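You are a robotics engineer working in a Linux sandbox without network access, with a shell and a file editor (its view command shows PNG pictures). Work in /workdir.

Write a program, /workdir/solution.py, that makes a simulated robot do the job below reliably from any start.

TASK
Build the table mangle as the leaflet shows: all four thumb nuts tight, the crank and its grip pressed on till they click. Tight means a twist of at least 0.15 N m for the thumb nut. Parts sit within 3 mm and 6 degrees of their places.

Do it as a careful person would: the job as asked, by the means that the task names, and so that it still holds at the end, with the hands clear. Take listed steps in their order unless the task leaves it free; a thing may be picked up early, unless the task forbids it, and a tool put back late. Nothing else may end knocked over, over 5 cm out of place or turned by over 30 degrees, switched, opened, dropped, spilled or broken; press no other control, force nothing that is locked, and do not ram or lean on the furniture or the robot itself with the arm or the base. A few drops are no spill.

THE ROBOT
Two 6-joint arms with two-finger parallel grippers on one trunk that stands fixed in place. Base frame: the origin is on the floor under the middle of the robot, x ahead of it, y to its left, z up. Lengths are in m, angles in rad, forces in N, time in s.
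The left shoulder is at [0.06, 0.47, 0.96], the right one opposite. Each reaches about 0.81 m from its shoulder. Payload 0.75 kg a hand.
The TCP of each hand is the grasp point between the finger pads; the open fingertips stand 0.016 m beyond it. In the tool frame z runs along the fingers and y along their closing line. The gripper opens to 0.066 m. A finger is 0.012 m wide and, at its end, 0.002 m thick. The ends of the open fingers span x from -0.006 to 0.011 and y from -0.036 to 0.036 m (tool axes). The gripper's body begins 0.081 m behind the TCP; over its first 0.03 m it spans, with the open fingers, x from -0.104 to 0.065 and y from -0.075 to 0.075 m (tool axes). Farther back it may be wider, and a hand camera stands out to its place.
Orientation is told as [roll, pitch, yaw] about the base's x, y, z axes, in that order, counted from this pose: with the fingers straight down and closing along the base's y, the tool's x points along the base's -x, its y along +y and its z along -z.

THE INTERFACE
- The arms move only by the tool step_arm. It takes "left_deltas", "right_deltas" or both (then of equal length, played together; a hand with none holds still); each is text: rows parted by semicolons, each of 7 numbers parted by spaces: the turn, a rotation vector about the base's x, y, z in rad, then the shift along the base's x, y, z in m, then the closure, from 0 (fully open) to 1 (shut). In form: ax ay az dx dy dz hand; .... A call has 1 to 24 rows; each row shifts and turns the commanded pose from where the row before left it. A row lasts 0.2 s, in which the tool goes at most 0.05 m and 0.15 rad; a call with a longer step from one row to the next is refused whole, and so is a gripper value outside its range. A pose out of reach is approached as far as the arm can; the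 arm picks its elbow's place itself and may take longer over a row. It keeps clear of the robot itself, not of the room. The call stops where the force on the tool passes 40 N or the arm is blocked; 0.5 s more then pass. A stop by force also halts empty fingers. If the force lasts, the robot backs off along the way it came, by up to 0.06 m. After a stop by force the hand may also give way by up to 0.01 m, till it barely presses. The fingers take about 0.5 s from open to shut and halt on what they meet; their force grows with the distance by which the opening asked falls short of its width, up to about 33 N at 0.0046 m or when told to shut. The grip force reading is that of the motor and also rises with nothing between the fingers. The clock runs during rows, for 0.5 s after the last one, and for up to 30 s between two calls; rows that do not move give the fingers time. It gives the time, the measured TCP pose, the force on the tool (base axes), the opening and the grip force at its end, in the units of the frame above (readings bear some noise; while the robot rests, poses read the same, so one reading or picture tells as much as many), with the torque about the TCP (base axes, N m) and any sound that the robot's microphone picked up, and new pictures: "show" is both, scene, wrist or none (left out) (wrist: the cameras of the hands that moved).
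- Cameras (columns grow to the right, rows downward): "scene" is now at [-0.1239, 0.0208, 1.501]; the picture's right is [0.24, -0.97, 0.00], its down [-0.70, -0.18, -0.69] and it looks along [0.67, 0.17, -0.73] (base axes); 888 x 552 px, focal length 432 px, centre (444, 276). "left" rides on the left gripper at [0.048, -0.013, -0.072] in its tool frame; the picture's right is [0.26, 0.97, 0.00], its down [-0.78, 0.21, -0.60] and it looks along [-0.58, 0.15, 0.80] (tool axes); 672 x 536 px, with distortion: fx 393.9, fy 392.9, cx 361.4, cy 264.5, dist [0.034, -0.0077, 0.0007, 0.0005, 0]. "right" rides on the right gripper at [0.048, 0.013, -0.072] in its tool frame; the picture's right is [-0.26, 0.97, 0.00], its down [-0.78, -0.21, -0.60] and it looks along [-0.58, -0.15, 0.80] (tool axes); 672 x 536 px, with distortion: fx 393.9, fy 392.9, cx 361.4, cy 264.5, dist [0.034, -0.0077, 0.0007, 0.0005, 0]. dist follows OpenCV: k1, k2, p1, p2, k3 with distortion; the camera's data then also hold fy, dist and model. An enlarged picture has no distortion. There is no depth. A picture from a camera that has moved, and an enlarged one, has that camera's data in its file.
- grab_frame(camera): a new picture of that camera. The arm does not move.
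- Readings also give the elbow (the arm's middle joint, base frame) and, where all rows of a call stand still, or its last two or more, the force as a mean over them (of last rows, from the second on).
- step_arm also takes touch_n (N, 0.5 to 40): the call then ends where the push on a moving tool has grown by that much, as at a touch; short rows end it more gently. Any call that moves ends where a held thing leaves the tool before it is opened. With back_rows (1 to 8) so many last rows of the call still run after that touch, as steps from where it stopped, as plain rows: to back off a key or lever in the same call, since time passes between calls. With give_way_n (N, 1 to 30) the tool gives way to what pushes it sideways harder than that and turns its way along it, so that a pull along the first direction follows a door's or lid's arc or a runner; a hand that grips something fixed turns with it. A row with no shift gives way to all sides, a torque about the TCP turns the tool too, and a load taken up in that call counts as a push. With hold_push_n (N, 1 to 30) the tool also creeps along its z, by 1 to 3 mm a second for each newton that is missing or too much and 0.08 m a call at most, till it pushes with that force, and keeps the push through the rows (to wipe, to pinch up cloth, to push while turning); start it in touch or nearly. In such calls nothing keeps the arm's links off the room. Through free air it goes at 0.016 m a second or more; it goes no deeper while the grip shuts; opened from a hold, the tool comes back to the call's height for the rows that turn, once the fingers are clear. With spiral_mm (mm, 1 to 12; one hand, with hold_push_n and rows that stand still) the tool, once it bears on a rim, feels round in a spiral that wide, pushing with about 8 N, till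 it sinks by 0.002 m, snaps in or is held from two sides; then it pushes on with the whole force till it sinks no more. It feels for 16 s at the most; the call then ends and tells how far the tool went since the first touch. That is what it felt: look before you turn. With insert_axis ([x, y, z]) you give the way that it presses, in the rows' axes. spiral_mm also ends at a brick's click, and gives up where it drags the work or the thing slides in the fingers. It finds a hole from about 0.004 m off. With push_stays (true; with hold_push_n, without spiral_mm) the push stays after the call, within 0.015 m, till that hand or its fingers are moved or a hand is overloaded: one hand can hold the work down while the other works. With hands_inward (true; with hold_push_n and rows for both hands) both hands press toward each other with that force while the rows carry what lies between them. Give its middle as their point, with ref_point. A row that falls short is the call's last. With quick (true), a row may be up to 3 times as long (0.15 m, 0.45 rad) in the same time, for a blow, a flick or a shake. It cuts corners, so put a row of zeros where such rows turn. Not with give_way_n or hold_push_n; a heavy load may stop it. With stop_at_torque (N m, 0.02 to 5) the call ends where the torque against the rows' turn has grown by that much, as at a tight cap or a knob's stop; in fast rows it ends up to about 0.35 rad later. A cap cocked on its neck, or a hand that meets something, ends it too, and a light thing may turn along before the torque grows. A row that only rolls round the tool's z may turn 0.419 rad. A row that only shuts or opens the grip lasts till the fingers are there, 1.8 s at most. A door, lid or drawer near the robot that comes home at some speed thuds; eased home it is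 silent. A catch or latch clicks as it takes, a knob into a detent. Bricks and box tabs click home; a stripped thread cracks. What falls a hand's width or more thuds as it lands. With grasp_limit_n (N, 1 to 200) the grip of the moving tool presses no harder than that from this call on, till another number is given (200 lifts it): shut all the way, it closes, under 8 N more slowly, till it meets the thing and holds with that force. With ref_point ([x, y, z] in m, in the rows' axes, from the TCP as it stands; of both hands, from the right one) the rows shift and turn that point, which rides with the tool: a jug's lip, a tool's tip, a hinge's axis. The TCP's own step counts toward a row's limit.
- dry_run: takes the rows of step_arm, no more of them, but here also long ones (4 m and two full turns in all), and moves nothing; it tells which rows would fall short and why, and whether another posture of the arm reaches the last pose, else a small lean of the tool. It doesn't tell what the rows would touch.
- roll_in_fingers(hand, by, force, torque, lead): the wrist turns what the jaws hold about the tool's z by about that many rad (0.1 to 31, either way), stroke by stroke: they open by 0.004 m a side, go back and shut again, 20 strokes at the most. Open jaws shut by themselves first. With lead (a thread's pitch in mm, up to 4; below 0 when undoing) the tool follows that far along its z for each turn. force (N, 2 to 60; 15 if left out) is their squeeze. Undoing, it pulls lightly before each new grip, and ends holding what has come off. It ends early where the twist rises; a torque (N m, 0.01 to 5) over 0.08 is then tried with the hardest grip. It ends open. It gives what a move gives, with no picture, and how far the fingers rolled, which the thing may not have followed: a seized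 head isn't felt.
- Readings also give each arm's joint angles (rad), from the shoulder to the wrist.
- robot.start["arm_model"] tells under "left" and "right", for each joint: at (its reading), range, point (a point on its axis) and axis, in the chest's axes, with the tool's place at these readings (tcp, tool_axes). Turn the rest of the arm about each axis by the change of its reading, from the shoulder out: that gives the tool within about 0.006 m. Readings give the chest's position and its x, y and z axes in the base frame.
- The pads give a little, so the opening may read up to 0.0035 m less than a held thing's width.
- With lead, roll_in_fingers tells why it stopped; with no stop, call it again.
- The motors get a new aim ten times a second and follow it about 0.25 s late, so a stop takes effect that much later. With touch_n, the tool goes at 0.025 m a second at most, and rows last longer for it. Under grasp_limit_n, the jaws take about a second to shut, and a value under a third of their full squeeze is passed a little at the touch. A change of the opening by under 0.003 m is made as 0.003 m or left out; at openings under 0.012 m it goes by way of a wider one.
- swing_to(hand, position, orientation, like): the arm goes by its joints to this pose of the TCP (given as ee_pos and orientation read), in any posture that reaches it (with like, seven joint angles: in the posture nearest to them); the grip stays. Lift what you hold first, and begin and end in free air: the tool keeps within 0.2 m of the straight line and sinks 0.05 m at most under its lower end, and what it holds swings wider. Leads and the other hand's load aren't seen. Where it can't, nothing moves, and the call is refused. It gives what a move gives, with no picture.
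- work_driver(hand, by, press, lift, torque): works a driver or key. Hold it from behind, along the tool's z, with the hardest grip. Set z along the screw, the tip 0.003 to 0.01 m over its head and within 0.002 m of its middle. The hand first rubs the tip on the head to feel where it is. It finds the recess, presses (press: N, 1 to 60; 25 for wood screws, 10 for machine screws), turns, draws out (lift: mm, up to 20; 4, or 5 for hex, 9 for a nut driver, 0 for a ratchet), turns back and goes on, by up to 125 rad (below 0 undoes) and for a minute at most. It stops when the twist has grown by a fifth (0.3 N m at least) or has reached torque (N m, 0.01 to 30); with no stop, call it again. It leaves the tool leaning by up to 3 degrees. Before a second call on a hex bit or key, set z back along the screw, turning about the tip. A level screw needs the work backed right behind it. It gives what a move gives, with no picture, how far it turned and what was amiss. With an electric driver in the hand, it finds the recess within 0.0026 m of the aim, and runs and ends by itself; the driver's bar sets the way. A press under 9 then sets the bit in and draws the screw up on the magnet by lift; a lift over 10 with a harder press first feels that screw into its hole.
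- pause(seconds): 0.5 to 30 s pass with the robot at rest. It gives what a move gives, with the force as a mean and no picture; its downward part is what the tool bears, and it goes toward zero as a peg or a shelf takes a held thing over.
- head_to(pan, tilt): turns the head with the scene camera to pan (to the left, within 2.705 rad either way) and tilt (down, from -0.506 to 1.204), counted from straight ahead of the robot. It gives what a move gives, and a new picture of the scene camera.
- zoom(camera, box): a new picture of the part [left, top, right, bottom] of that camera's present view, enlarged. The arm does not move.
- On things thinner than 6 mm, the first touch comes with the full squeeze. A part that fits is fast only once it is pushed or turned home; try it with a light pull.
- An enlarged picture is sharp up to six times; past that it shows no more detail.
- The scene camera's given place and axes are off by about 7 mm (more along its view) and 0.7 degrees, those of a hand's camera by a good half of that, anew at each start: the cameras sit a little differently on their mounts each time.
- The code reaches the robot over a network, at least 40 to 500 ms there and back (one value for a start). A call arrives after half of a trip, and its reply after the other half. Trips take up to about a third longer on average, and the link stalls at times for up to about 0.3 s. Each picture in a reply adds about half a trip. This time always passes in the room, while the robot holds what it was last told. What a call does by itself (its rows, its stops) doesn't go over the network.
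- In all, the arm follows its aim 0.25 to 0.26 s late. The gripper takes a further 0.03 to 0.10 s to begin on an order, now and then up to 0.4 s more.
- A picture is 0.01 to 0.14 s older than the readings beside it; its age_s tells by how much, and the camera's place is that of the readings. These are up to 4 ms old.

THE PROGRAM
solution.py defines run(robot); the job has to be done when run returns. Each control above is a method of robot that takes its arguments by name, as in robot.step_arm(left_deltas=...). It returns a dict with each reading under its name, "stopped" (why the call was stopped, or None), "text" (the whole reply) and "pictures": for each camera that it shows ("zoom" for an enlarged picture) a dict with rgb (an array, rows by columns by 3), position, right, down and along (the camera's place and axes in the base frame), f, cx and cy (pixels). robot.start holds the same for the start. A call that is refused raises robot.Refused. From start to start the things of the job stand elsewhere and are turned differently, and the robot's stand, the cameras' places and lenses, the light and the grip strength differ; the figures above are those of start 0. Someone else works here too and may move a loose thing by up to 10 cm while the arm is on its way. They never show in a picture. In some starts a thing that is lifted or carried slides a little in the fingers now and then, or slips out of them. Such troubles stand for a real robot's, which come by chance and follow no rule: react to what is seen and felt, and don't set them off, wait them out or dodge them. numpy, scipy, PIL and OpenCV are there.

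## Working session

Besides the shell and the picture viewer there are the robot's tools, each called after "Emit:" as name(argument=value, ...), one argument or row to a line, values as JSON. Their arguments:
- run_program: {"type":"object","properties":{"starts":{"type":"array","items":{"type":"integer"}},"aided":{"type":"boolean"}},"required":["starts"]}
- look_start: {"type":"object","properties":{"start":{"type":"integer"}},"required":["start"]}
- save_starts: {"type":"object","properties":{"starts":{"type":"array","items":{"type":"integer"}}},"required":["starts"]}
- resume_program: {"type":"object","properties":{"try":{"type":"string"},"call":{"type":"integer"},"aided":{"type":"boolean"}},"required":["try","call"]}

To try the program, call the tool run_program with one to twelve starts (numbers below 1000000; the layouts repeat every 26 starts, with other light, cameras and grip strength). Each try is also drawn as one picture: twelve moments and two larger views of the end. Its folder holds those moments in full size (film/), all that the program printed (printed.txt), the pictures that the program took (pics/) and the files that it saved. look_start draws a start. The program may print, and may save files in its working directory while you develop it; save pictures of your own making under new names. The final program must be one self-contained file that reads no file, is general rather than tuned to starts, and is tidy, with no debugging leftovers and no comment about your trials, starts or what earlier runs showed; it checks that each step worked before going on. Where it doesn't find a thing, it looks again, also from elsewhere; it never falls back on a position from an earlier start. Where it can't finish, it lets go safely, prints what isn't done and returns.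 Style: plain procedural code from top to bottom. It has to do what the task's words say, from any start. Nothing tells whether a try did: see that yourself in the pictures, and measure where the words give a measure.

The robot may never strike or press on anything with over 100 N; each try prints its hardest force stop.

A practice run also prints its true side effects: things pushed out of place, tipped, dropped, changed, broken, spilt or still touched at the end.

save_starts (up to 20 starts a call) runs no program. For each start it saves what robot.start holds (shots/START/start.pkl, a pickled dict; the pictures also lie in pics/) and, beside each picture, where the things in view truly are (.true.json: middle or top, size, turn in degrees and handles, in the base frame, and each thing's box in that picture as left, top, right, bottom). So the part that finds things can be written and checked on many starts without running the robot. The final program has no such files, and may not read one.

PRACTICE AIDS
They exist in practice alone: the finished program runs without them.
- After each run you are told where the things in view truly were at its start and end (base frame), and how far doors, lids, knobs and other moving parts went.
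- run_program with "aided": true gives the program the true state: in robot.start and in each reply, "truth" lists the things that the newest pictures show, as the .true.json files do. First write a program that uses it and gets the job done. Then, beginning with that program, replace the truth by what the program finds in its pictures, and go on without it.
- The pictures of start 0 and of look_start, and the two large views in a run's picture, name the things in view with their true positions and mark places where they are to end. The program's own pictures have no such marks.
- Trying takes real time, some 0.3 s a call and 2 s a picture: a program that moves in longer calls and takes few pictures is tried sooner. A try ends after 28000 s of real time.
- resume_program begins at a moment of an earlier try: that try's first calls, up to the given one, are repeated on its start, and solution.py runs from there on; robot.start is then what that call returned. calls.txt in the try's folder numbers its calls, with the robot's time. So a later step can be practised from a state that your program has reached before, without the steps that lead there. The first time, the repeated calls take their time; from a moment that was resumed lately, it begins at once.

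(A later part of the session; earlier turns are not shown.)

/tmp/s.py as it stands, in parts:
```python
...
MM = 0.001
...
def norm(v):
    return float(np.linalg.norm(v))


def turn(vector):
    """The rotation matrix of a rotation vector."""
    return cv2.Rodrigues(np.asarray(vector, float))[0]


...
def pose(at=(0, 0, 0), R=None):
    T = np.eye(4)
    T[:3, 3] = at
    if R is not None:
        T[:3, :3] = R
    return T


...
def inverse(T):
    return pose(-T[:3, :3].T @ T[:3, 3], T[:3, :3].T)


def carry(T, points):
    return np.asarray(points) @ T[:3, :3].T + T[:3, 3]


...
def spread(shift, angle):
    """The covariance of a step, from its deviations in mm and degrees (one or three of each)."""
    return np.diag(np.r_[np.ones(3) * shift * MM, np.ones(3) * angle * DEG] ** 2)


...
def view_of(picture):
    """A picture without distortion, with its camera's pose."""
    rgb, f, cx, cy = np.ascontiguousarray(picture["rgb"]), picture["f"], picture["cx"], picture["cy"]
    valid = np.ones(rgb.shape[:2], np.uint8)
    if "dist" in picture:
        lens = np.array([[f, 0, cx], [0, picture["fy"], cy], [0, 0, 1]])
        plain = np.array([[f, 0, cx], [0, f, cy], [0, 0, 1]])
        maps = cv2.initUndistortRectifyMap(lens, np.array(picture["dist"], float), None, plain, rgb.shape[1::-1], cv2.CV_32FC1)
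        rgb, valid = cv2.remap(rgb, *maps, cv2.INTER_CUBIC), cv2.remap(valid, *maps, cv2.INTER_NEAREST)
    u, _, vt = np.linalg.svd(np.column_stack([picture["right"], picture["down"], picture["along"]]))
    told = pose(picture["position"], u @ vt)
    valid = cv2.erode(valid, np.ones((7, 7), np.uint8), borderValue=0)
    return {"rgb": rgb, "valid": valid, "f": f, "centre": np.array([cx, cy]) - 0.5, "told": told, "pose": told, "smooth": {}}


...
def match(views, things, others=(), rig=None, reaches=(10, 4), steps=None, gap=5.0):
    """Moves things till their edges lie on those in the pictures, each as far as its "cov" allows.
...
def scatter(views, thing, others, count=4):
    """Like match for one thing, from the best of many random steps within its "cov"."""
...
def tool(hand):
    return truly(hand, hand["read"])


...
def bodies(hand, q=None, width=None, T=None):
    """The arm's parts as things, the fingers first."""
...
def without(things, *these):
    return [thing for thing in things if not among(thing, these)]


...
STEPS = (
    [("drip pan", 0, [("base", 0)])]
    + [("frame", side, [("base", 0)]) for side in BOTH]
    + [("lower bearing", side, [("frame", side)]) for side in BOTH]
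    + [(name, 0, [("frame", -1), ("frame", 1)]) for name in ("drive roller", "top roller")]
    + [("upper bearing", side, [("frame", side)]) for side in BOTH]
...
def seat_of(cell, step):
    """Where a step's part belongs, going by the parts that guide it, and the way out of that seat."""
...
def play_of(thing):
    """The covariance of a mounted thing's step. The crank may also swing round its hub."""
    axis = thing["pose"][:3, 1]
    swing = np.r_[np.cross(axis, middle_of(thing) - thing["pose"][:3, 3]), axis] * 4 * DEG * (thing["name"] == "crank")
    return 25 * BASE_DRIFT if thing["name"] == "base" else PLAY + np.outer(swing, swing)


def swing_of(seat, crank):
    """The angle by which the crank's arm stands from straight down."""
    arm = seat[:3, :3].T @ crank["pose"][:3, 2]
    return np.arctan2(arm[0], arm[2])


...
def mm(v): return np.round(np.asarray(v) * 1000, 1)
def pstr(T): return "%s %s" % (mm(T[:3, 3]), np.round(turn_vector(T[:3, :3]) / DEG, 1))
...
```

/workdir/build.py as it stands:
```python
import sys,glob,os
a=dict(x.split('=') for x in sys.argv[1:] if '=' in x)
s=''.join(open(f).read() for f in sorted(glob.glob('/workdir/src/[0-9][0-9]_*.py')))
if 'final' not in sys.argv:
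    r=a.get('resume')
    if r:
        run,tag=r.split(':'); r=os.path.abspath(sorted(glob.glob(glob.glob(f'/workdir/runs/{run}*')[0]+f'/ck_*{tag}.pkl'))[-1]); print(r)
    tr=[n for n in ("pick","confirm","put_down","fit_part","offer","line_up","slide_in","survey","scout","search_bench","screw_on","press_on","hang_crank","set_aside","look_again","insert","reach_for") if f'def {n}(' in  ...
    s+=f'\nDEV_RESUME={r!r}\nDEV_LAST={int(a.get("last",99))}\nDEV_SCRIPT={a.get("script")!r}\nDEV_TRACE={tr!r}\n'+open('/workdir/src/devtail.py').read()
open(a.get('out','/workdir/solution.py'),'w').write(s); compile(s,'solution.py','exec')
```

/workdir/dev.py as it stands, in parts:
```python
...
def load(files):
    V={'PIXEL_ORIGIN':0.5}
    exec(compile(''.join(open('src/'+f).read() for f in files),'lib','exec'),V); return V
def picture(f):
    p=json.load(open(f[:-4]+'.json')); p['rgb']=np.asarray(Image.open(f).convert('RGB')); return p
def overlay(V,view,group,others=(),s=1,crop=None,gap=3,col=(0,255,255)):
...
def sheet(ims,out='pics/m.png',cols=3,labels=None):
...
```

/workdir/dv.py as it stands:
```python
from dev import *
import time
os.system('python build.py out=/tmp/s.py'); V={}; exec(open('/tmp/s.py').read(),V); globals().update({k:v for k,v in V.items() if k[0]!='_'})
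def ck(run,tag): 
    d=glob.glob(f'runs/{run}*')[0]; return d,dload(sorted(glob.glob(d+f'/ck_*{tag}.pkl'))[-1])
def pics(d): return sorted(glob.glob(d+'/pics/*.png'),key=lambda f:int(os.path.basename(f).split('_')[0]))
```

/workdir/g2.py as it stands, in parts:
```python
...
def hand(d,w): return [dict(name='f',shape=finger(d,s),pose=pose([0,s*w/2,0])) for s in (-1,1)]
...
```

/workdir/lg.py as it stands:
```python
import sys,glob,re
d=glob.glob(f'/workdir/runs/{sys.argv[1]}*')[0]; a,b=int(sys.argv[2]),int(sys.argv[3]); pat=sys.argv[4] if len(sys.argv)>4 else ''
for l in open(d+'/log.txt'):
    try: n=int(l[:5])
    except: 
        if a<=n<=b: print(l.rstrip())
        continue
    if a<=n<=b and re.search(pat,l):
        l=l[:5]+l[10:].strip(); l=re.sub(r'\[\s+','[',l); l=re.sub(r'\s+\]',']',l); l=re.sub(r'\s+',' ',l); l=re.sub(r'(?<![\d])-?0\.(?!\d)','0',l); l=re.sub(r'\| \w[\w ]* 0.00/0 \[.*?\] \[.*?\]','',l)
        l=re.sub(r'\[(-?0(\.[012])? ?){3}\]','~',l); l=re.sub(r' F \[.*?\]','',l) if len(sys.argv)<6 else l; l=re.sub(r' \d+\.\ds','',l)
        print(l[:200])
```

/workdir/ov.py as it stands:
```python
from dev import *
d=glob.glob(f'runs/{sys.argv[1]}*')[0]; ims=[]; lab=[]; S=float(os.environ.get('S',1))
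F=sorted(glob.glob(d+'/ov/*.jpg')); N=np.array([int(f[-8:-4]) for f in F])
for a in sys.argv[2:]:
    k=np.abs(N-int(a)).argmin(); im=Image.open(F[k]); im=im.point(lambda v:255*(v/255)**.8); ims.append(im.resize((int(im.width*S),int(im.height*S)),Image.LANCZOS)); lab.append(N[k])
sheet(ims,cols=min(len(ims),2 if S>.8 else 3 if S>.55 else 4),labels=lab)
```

View /workdir/pics/m.png

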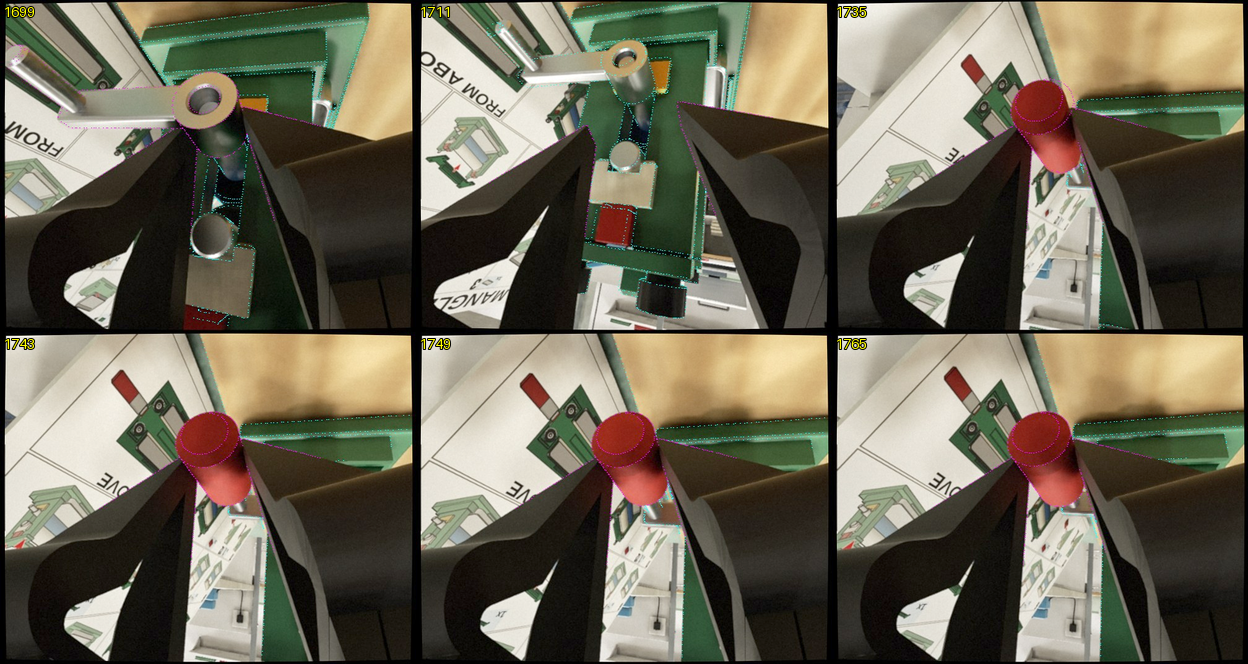

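```bash
cd /workdir && python lg.py 028 1731 1786 "move|settle|LINE|OFFER|SLIDE" F | cut -c1-130; S=.62 python ov.py 028 1771 1774 1779 1782 1785 1797
```

```text
1732 move r 8 by [151.8 84.8 24.7] miss [0.3 -0.4 1.] F [-3.2, -2.0, -1.1]
1733 OFFER
1734 move r 3 by [0.2 15.2 -0.8] miss [1.2 -1.6 0.6] F [-12.8, -7.8, -2.0]
1735 LINE_UP
1736 move r 2 by [-1.3 10.4 -1.3] miss [-1. 0.5 -0.7] F [4.5, 3.6, -0.9]
1737 LINE_UP
1742 settle [0.6 0 -0.4 -0.2 -0.1 0.1] -> 0.9 in 5
1745 settle [-0.5 0 -0.9 -0.1 0.1 0] -> 0.5 in 2
1746 SLIDE_IN
1747 move r 5 by [0.6 11.2 0.5] miss [1.8 -4.8 -5.2] F [-13.9, -12.8, -1.9] C
1750 move r 4 by [-1.7 7.2 4.6] miss [2.5 -6.7 -6.] F [2.6, -2.5, -0.7] C
1753 move r 1 by [0 -2.5 0] miss [1.1 0.8 -0.6] F [-6.3, -4.1, -2.0] C
1753 LINE_UP
1758 settle [-4. -0.1 6.5 -0.2 -0.2 0] -> 1.7 in 5
1764 settle [-0.1 -0.1 0.8 -0.1 -0.5 -0.1] -> 3.2 in 5
1770 settle [-2.1 -0.2 -2.5 0.1 -0.1 -0.2] -> 2.8 in 5
1772 move r 4 by [-1.9 9. -1.6] miss [2. -7.1 -3.8] F [18.1, 8.7, 0.9] C
1775 move r 1 by [0 -2.5 0] miss [-0.3 -1.1 -0.2] F [4.6, 4.1, -1.8] C
1775 LINE_UP
1778 settle [0 0.5 6.3 -0.3 -0.1 -0.5] -> 0.5 in 3
1780 move r 5 by [0 11.3 -0.3] miss [1.2 -0.4 -2.] F [-14.0, -11.5, -2.8] C
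1783 move r 5 by [-1.3 10.7 2.] miss [-0.6 -1.3 -7.7] F [24.2, 18.9, -3.1] C
```

View /workdir/pics/m.png

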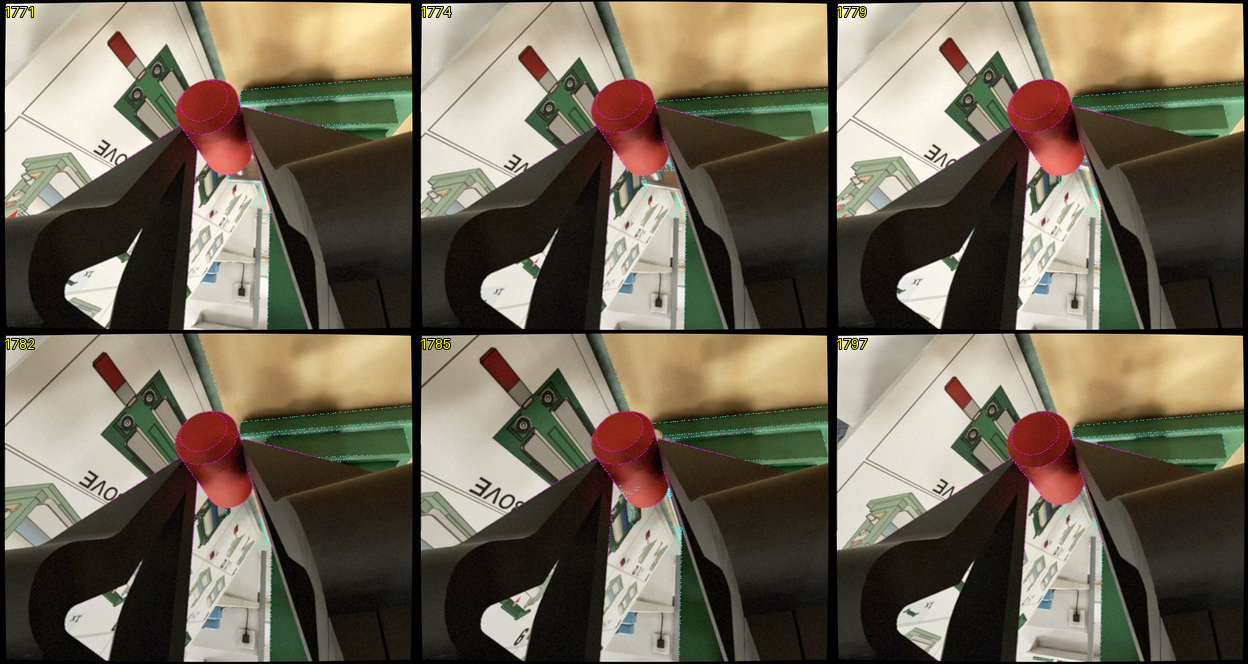

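```bash
cd /workdir && python - <<'EOF'
from dev import *
ims=[]
for n,box in ((1711,(100,10,420,230)),(1733,(240,120,500,400)),(1735,(260,110,480,350)),(1746,(260,110,480,350))):
    im=Image.open(f'runs/028_start4/ov/{n:04d}.jpg').crop(box); s=520/im.height; ims.append(im.resize((int(im.width*s),520),Image.LANCZOS).point(lambda v:255*(v/255)**.75))
sheet(ims,cols=2,labels=[1711,1733,1735,1746])
EOF
python lg.py 028 1400 1666 "STEP|watch|wrench|orbit|stance|STOP" | cut -c1-60 | awk '{printf "%s; ", $0} END{print ""}' | sed 's/ in tool \[[^]]*\]//g; s/ w 2[0-9.]* \[[^]]*\]//g'
```

```text
1401 orbit tw 0.06; 1406 stance ('left', 15); 1421 watch 6.6; 1425 watch 5.6; 1432 watch 4.6; 1443 watch 3.4; 1449 watch 2.2; 1454 watch 1.0; 1464 watch 1.1; 1468 orbit tw 0.18; 1469 orbit tw 0.11; 1470 orbit tw 0.09; 1471 orbit tw 0.32; 1474 wrench 0.15; 1475 watch 1.0; 1490 STOPPED step_arm stopped in row 17 (left hand): the hel; 1491 watch 1.0; 1498 orbit tw 0.36; 1499 orbit tw 0.22; 1500 orbit tw 0.12; 1501 orbit tw 0.11; 1504 wrench 0.23; 1509 orbit tw 0.31; 1510 orbit tw 0.28; 1513 wrench 0.25; 1515 === STEP 15 ('thumb nut', (1, -1)) real 1942 cpu 38; 1570 orbit tw -0.10; 1575 stance ('left', 0); 1590 watch 7.0; 1596 watch 5.9; 1600 watch 4.9; 1608 watch 3.8; 1613 watch 2.7; 1619 watch 1.8; 1624 watch 1.6; 1630 watch 1.4; 1636 watch 1.5; 1644 watch 1.5; 1650 orbit tw 0.34; 1651 orbit tw 0.21; 1652 orbit tw 0.15; 1653 orbit tw 0.20 w 19.8 [14. -10. 9.]; 1656 wrench 0.21; 1660 orbit tw 0.31; 1661 orbit tw 0.45; 1664 wrench 0.32; 1666 === STEP 16 ('crank', 0) real 2641 cpu 48; 
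```

View /workdir/pics/m.png

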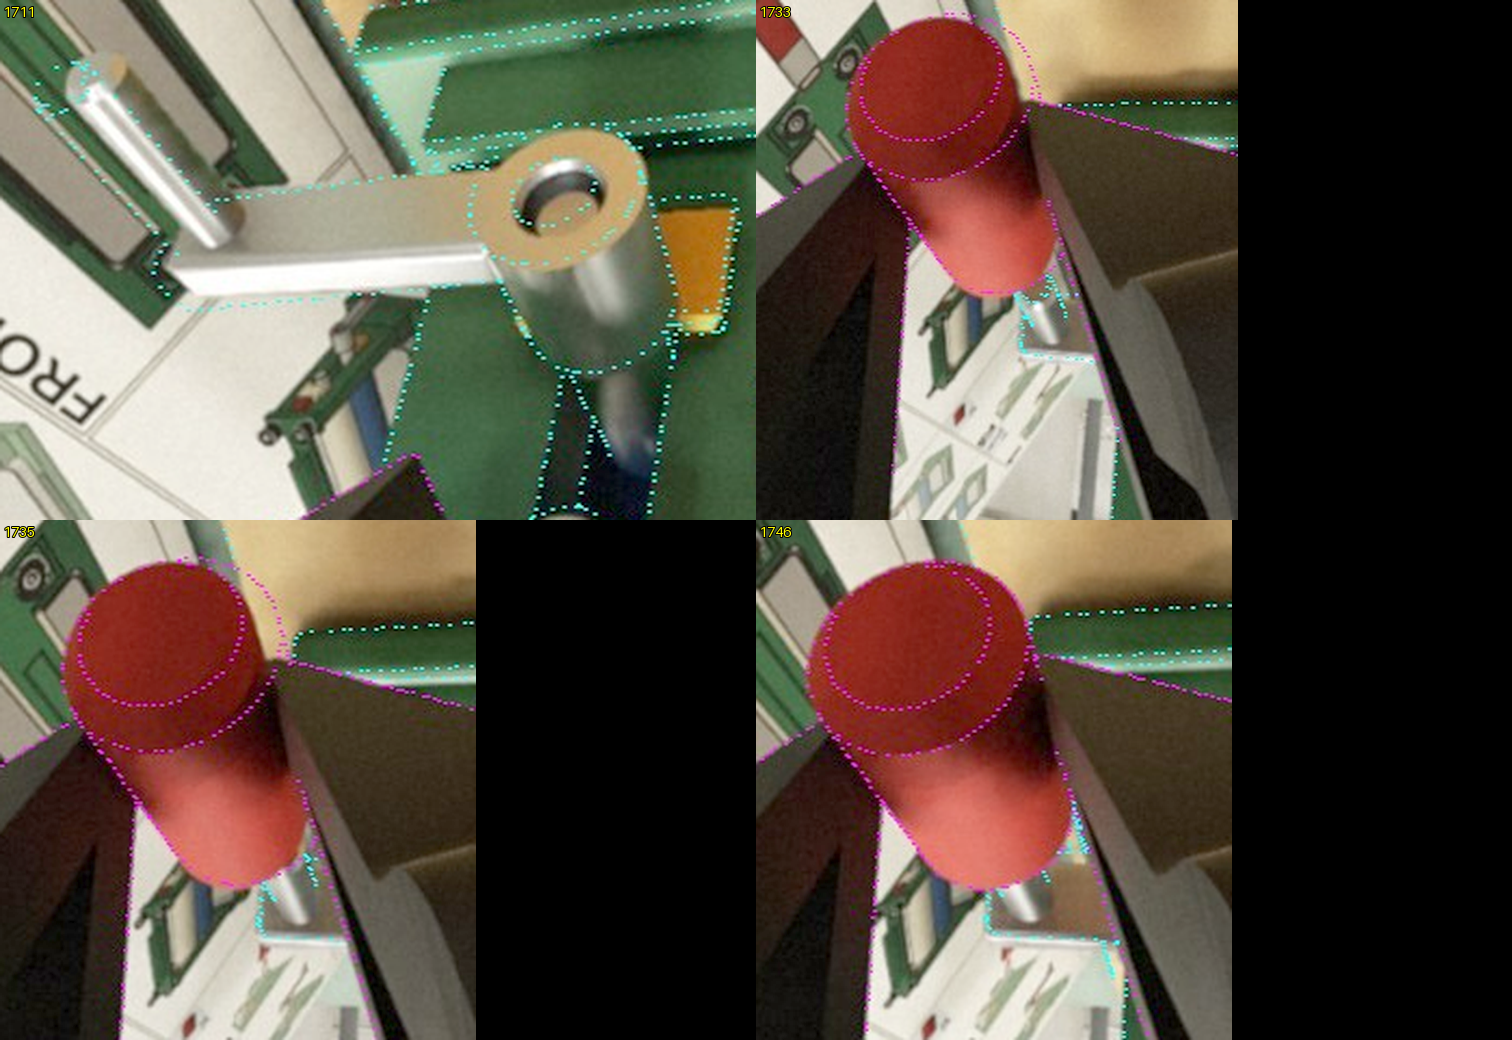

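```bash
cd /workdir && python - <<'EOF'
import json,glob
seen=0
for f in sorted(glob.glob('shots/*/pics/*.true.json')+glob.glob('shots/*/*.true.json')):
    j=json.load(open(f)); L=j if isinstance(j,list) else j.get('things',j)
    for t in L:
        if isinstance(t,dict) and ('crank' in t['name'] or 'grip' in t['name']) and seen<8: print(f[:22],{k:v for k,v in t.items() if k!='box'}); seen+=1
EOF
python - <<'EOF'
from dev import *
ims=[]
for n,box in ((1680,(150,60,560,400)),(1685,(0,0,470,300)),(1693,(0,40,430,260)),(1723,(220,80,520,340))):
    im=Image.open(f'/workdir/runs/028_start4/ov/{n:04d}.jpg').crop(box); s=720/im.width; ims.append(im.resize((720,int(im.height*s)),Image.LANCZOS).point(lambda v:255*(v/255)**.75))
sheet(ims,cols=2,labels=[1680,1685,1693,1723])
EOF
sed -n 1,40p dev.py
```

```text
shots/10/pics/000_left {'name': 'crank', 'centre': [0.399, -0.246, 0.759], 'size': [0.069, 0.021, 0.046], 'yaw': -16.0, 'tilt': 90, 'foot_top_z': [0.747, 0.772]}
shots/10/pics/000_righ {'name': 'crank', 'centre': [0.399, -0.246, 0.759], 'size': [0.069, 0.021, 0.046], 'yaw': -16.0, 'tilt': 90, 'foot_top_z': [0.747, 0.772]}
shots/10/pics/000_scen {'name': 'crank', 'centre': [0.399, -0.246, 0.759], 'size': [0.069, 0.021, 0.046], 'yaw': -16.0, 'tilt': 90, 'foot_top_z': [0.747, 0.772]}
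shots/15/pics/000_left {'name': 'crank', 'centre': [0.469, -0.047, 0.773], 'size': [0.069, 0.021, 0.046], 'yaw': 180.0, 'tilt': 0, 'foot_top_z': [0.75, 0.796]}
shots/15/pics/000_righ {'name': 'crank', 'centre': [0.469, -0.047, 0.773], 'size': [0.069, 0.021, 0.046], 'yaw': 180.0, 'tilt': 0, 'foot_top_z': [0.75, 0.796]}
shots/15/pics/000_scen {'name': 'crank', 'centre': [0.469, -0.047, 0.773], 'size': [0.069, 0.021, 0.046], 'yaw': 180.0, 'tilt': 0, 'foot_top_z': [0.75, 0.796]}
shots/2/pics/000_left. {'name': 'crank', 'centre': [0.469, -0.147, 0.773], 'size': [0.069, 0.021, 0.046], 'yaw': 180.0, 'tilt': 0, 'foot_top_z': [0.75, 0.796]}
shots/2/pics/000_right {'name': 'crank', 'centre': [0.469, -0.147, 0.773], 'size': [0.069, 0.021, 0.046], 'yaw': 180.0, 'tilt': 0, 'foot_top_z': [0.75, 0.796]}
import json,glob,pickle,sys,os
import numpy as np
from PIL import Image,ImageDraw
np.set_printoptions(precision=2,suppress=True,linewidth=200)
def load(files):
    V={'PIXEL_ORIGIN':0.5}
    exec(compile(''.join(open('src/'+f).read() for f in files),'lib','exec'),V); return V
def picture(f):
    p=json.load(open(f[:-4]+'.json')); p['rgb']=np.asarray(Image.open(f).convert('RGB')); return p
def overlay(V,view,group,others=(),s=1,crop=None,gap=3,col=(0,255,255)):
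    im=Image.fromarray(view['rgb']); 
    pts=V['visible_edges'](view,group,others,gap)[0]; uv=V['project'](view,pts)[0]
    if crop=='auto' and len(uv): crop=(*(uv.min(0)-20).astype(int),*(uv.max(0)+20).astype(int))
    if crop is not None and crop!='auto': im=im.crop(crop); uv=uv-crop[:2]
    if s>20: s=s/max(im.size)
    im=im.resize((int(im.width*s),int(im.height*s)),Image.BICUBIC); d=ImageDraw.Draw(im)
    for u,v in (uv+.5)*s-.5: d.rectangle((u,v,u+0.9,v+0.9),fill=col)
    return im
def sheet(ims,out='pics/m.png',cols=3,labels=None):
    w=max(i.width for i in ims); h=max(i.height for i in ims)
    W=Image.new('RGB',(cols*w,h*((len(ims)+cols-1)//cols)))
    for k,i in enumerate(ims):
        i=i.copy()
        if labels: ImageDraw.Draw(i).text((3,3),str(labels[k]),fill=(255,255,0),font_size=14,stroke_width=1,stroke_fill=(0,0,0))
        W.paste(i,(k%cols*w,k//cols*h))
    W.save(out)
```

View /workdir/pics/m.png

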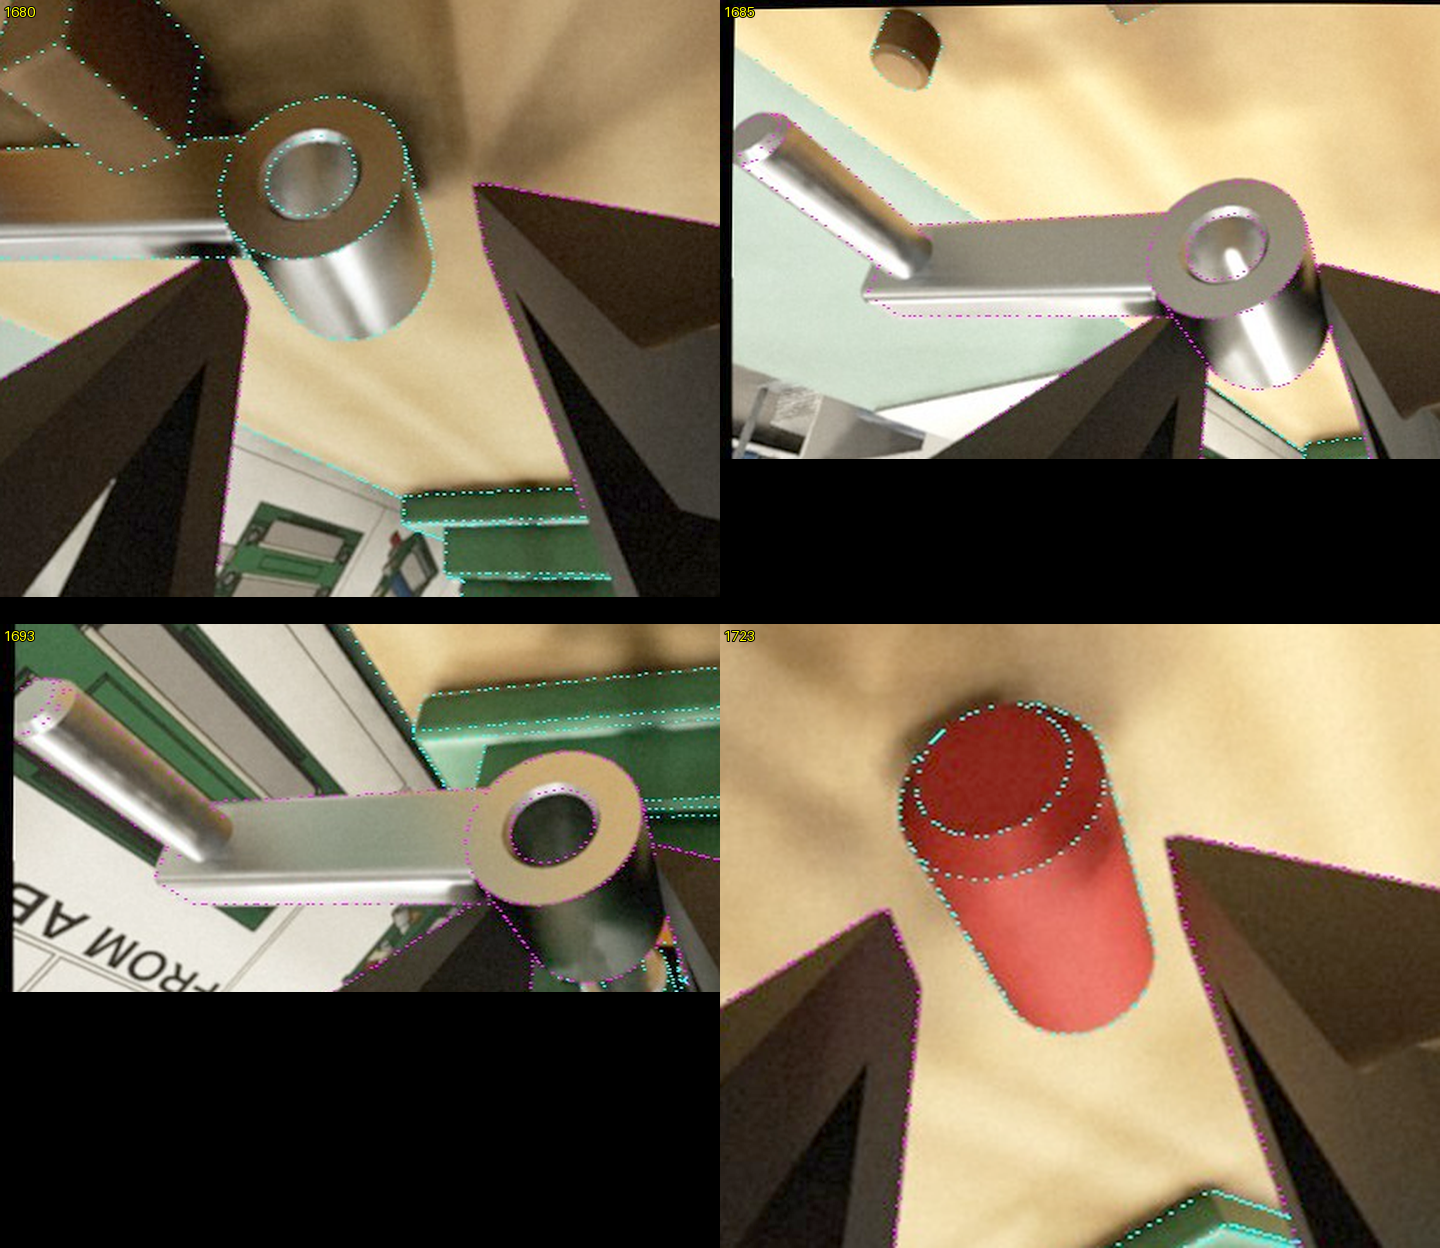

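```bash
cd /workdir && ls runs/028_start4/pics | sed -n '1,3p'; cat > w15.py <<'EOF'
from dv import *
d,c=ck('028_start4','s17'); cell=c['cell']; hand=cell['hands']['right']
P=pics(d); f=[p for p in P if int(os.path.basename(p).split('_')[0])>=1711-909-2][:3]; print(f)
import re
n=[l for l in open(d+'/calls.txt') if re.match(r'\s*171[012]\b',l)]; print([x[:80] for x in n])
crank=cell['mounted']['crank',0]; seat=seat_of(cell,STEPS[16])[0]
best=None
for p in P:
    if 'right' in p:
        j=json.load(open(p[:-4]+'.json')); e=norm(np.array(j['position'])-cell['origin']-(hand['read']@hand['mount'])[:3,3])
        if best is None or e<best[0]: best=(e,p)
L=[p for p in P if 'right' in p]
O=sorted(glob.glob(d+'/ov/*.jpg')); print(len(O),len([p for p in P if 'zoom' not in p]))
H=[p for p in P if 'zoom' not in p]; k=[int(o[-8:-4]) for o in O].index(1711); p=H[k]; print(p,best)
view=dict(view_of(picture(p)),pose=tool(hand)@hand['mount'])
others=without(cell['things'],crank)+bodies(hand,T=tool(hand))[:2]
ims=[]
for cov in (play_of(crank),spread(2,4)):
    fit=scatter([view],dict(crank,cov=cov),others); t=fit['things'][0]
    print(fit['score'],pstr(inverse(seat@pose(R=turn(swing_of(seat,t)*Y)))@t['pose']),np.degrees(swing_of(seat,t)),mm(carry(t['pose'],np.array([0,-46,-51.7])*MM)))
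    ims.append(overlay(V,view,[t],others,2.2,(100,10,420,230)))
print(mm(carry(crank['pose'],np.array([0,-46,-51.7])*MM)),pstr(seat))
sheet(ims,cols=2)
EOF
python w15.py
```

```text
1003_left.json
1003_left.png
1004_zoom.json
['runs/028_start4/pics/964_left.png', 'runs/028_start4/pics/967_left.png', 'runs/028_start4/pics/968_zoom.png']
['1710 2670.8 s step_arm\n', '1711 2670.8 s grab_frame\n', '1712 2672.7 s step_arm\n']
565 566
runs/028_start4/pics/1769_right.png (0.0011995397524694736, 'runs/028_start4/pics/1781_right.png')
0.20779395560152952 [0.1 0.5 0.3] [-0.1 -0.  -0.1] -88.62343497555595 [  51.8 -160.5   75.2]
0.24457081714196563 [ 3.1  1.5 -0.3] [-0.4 -0.  -2.3] -91.19975268230975 [  52.2 -159.8   78.7]
[  51.7 -160.5   79.2] [   0.5 -114.9   76.4] [ 0.1  0.  -0. ]
```

```bash
cd /workdir && sed -i 's/p=H\[k\];/p=H[k+1];/' w15.py && python w15.py | tail -4
```

```text
runs/028_start4/pics/1781_right.png (0.0011995397524694736, 'runs/028_start4/pics/1781_right.png')
0.4856982658796321 [0.3 1.4 0.9] [-0.4 -0.  -0.1] -89.97685561708771 [  51.  -160.    76.6]
0.4865311121892604 [0.8 0.6 1. ] [-1.2  0.   0.5] -91.74876608460477 [  50.2 -161.5   79.2]
[  51.7 -160.5   79.2] [   0.5 -114.9   76.4] [ 0.1  0.  -0. ]
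```

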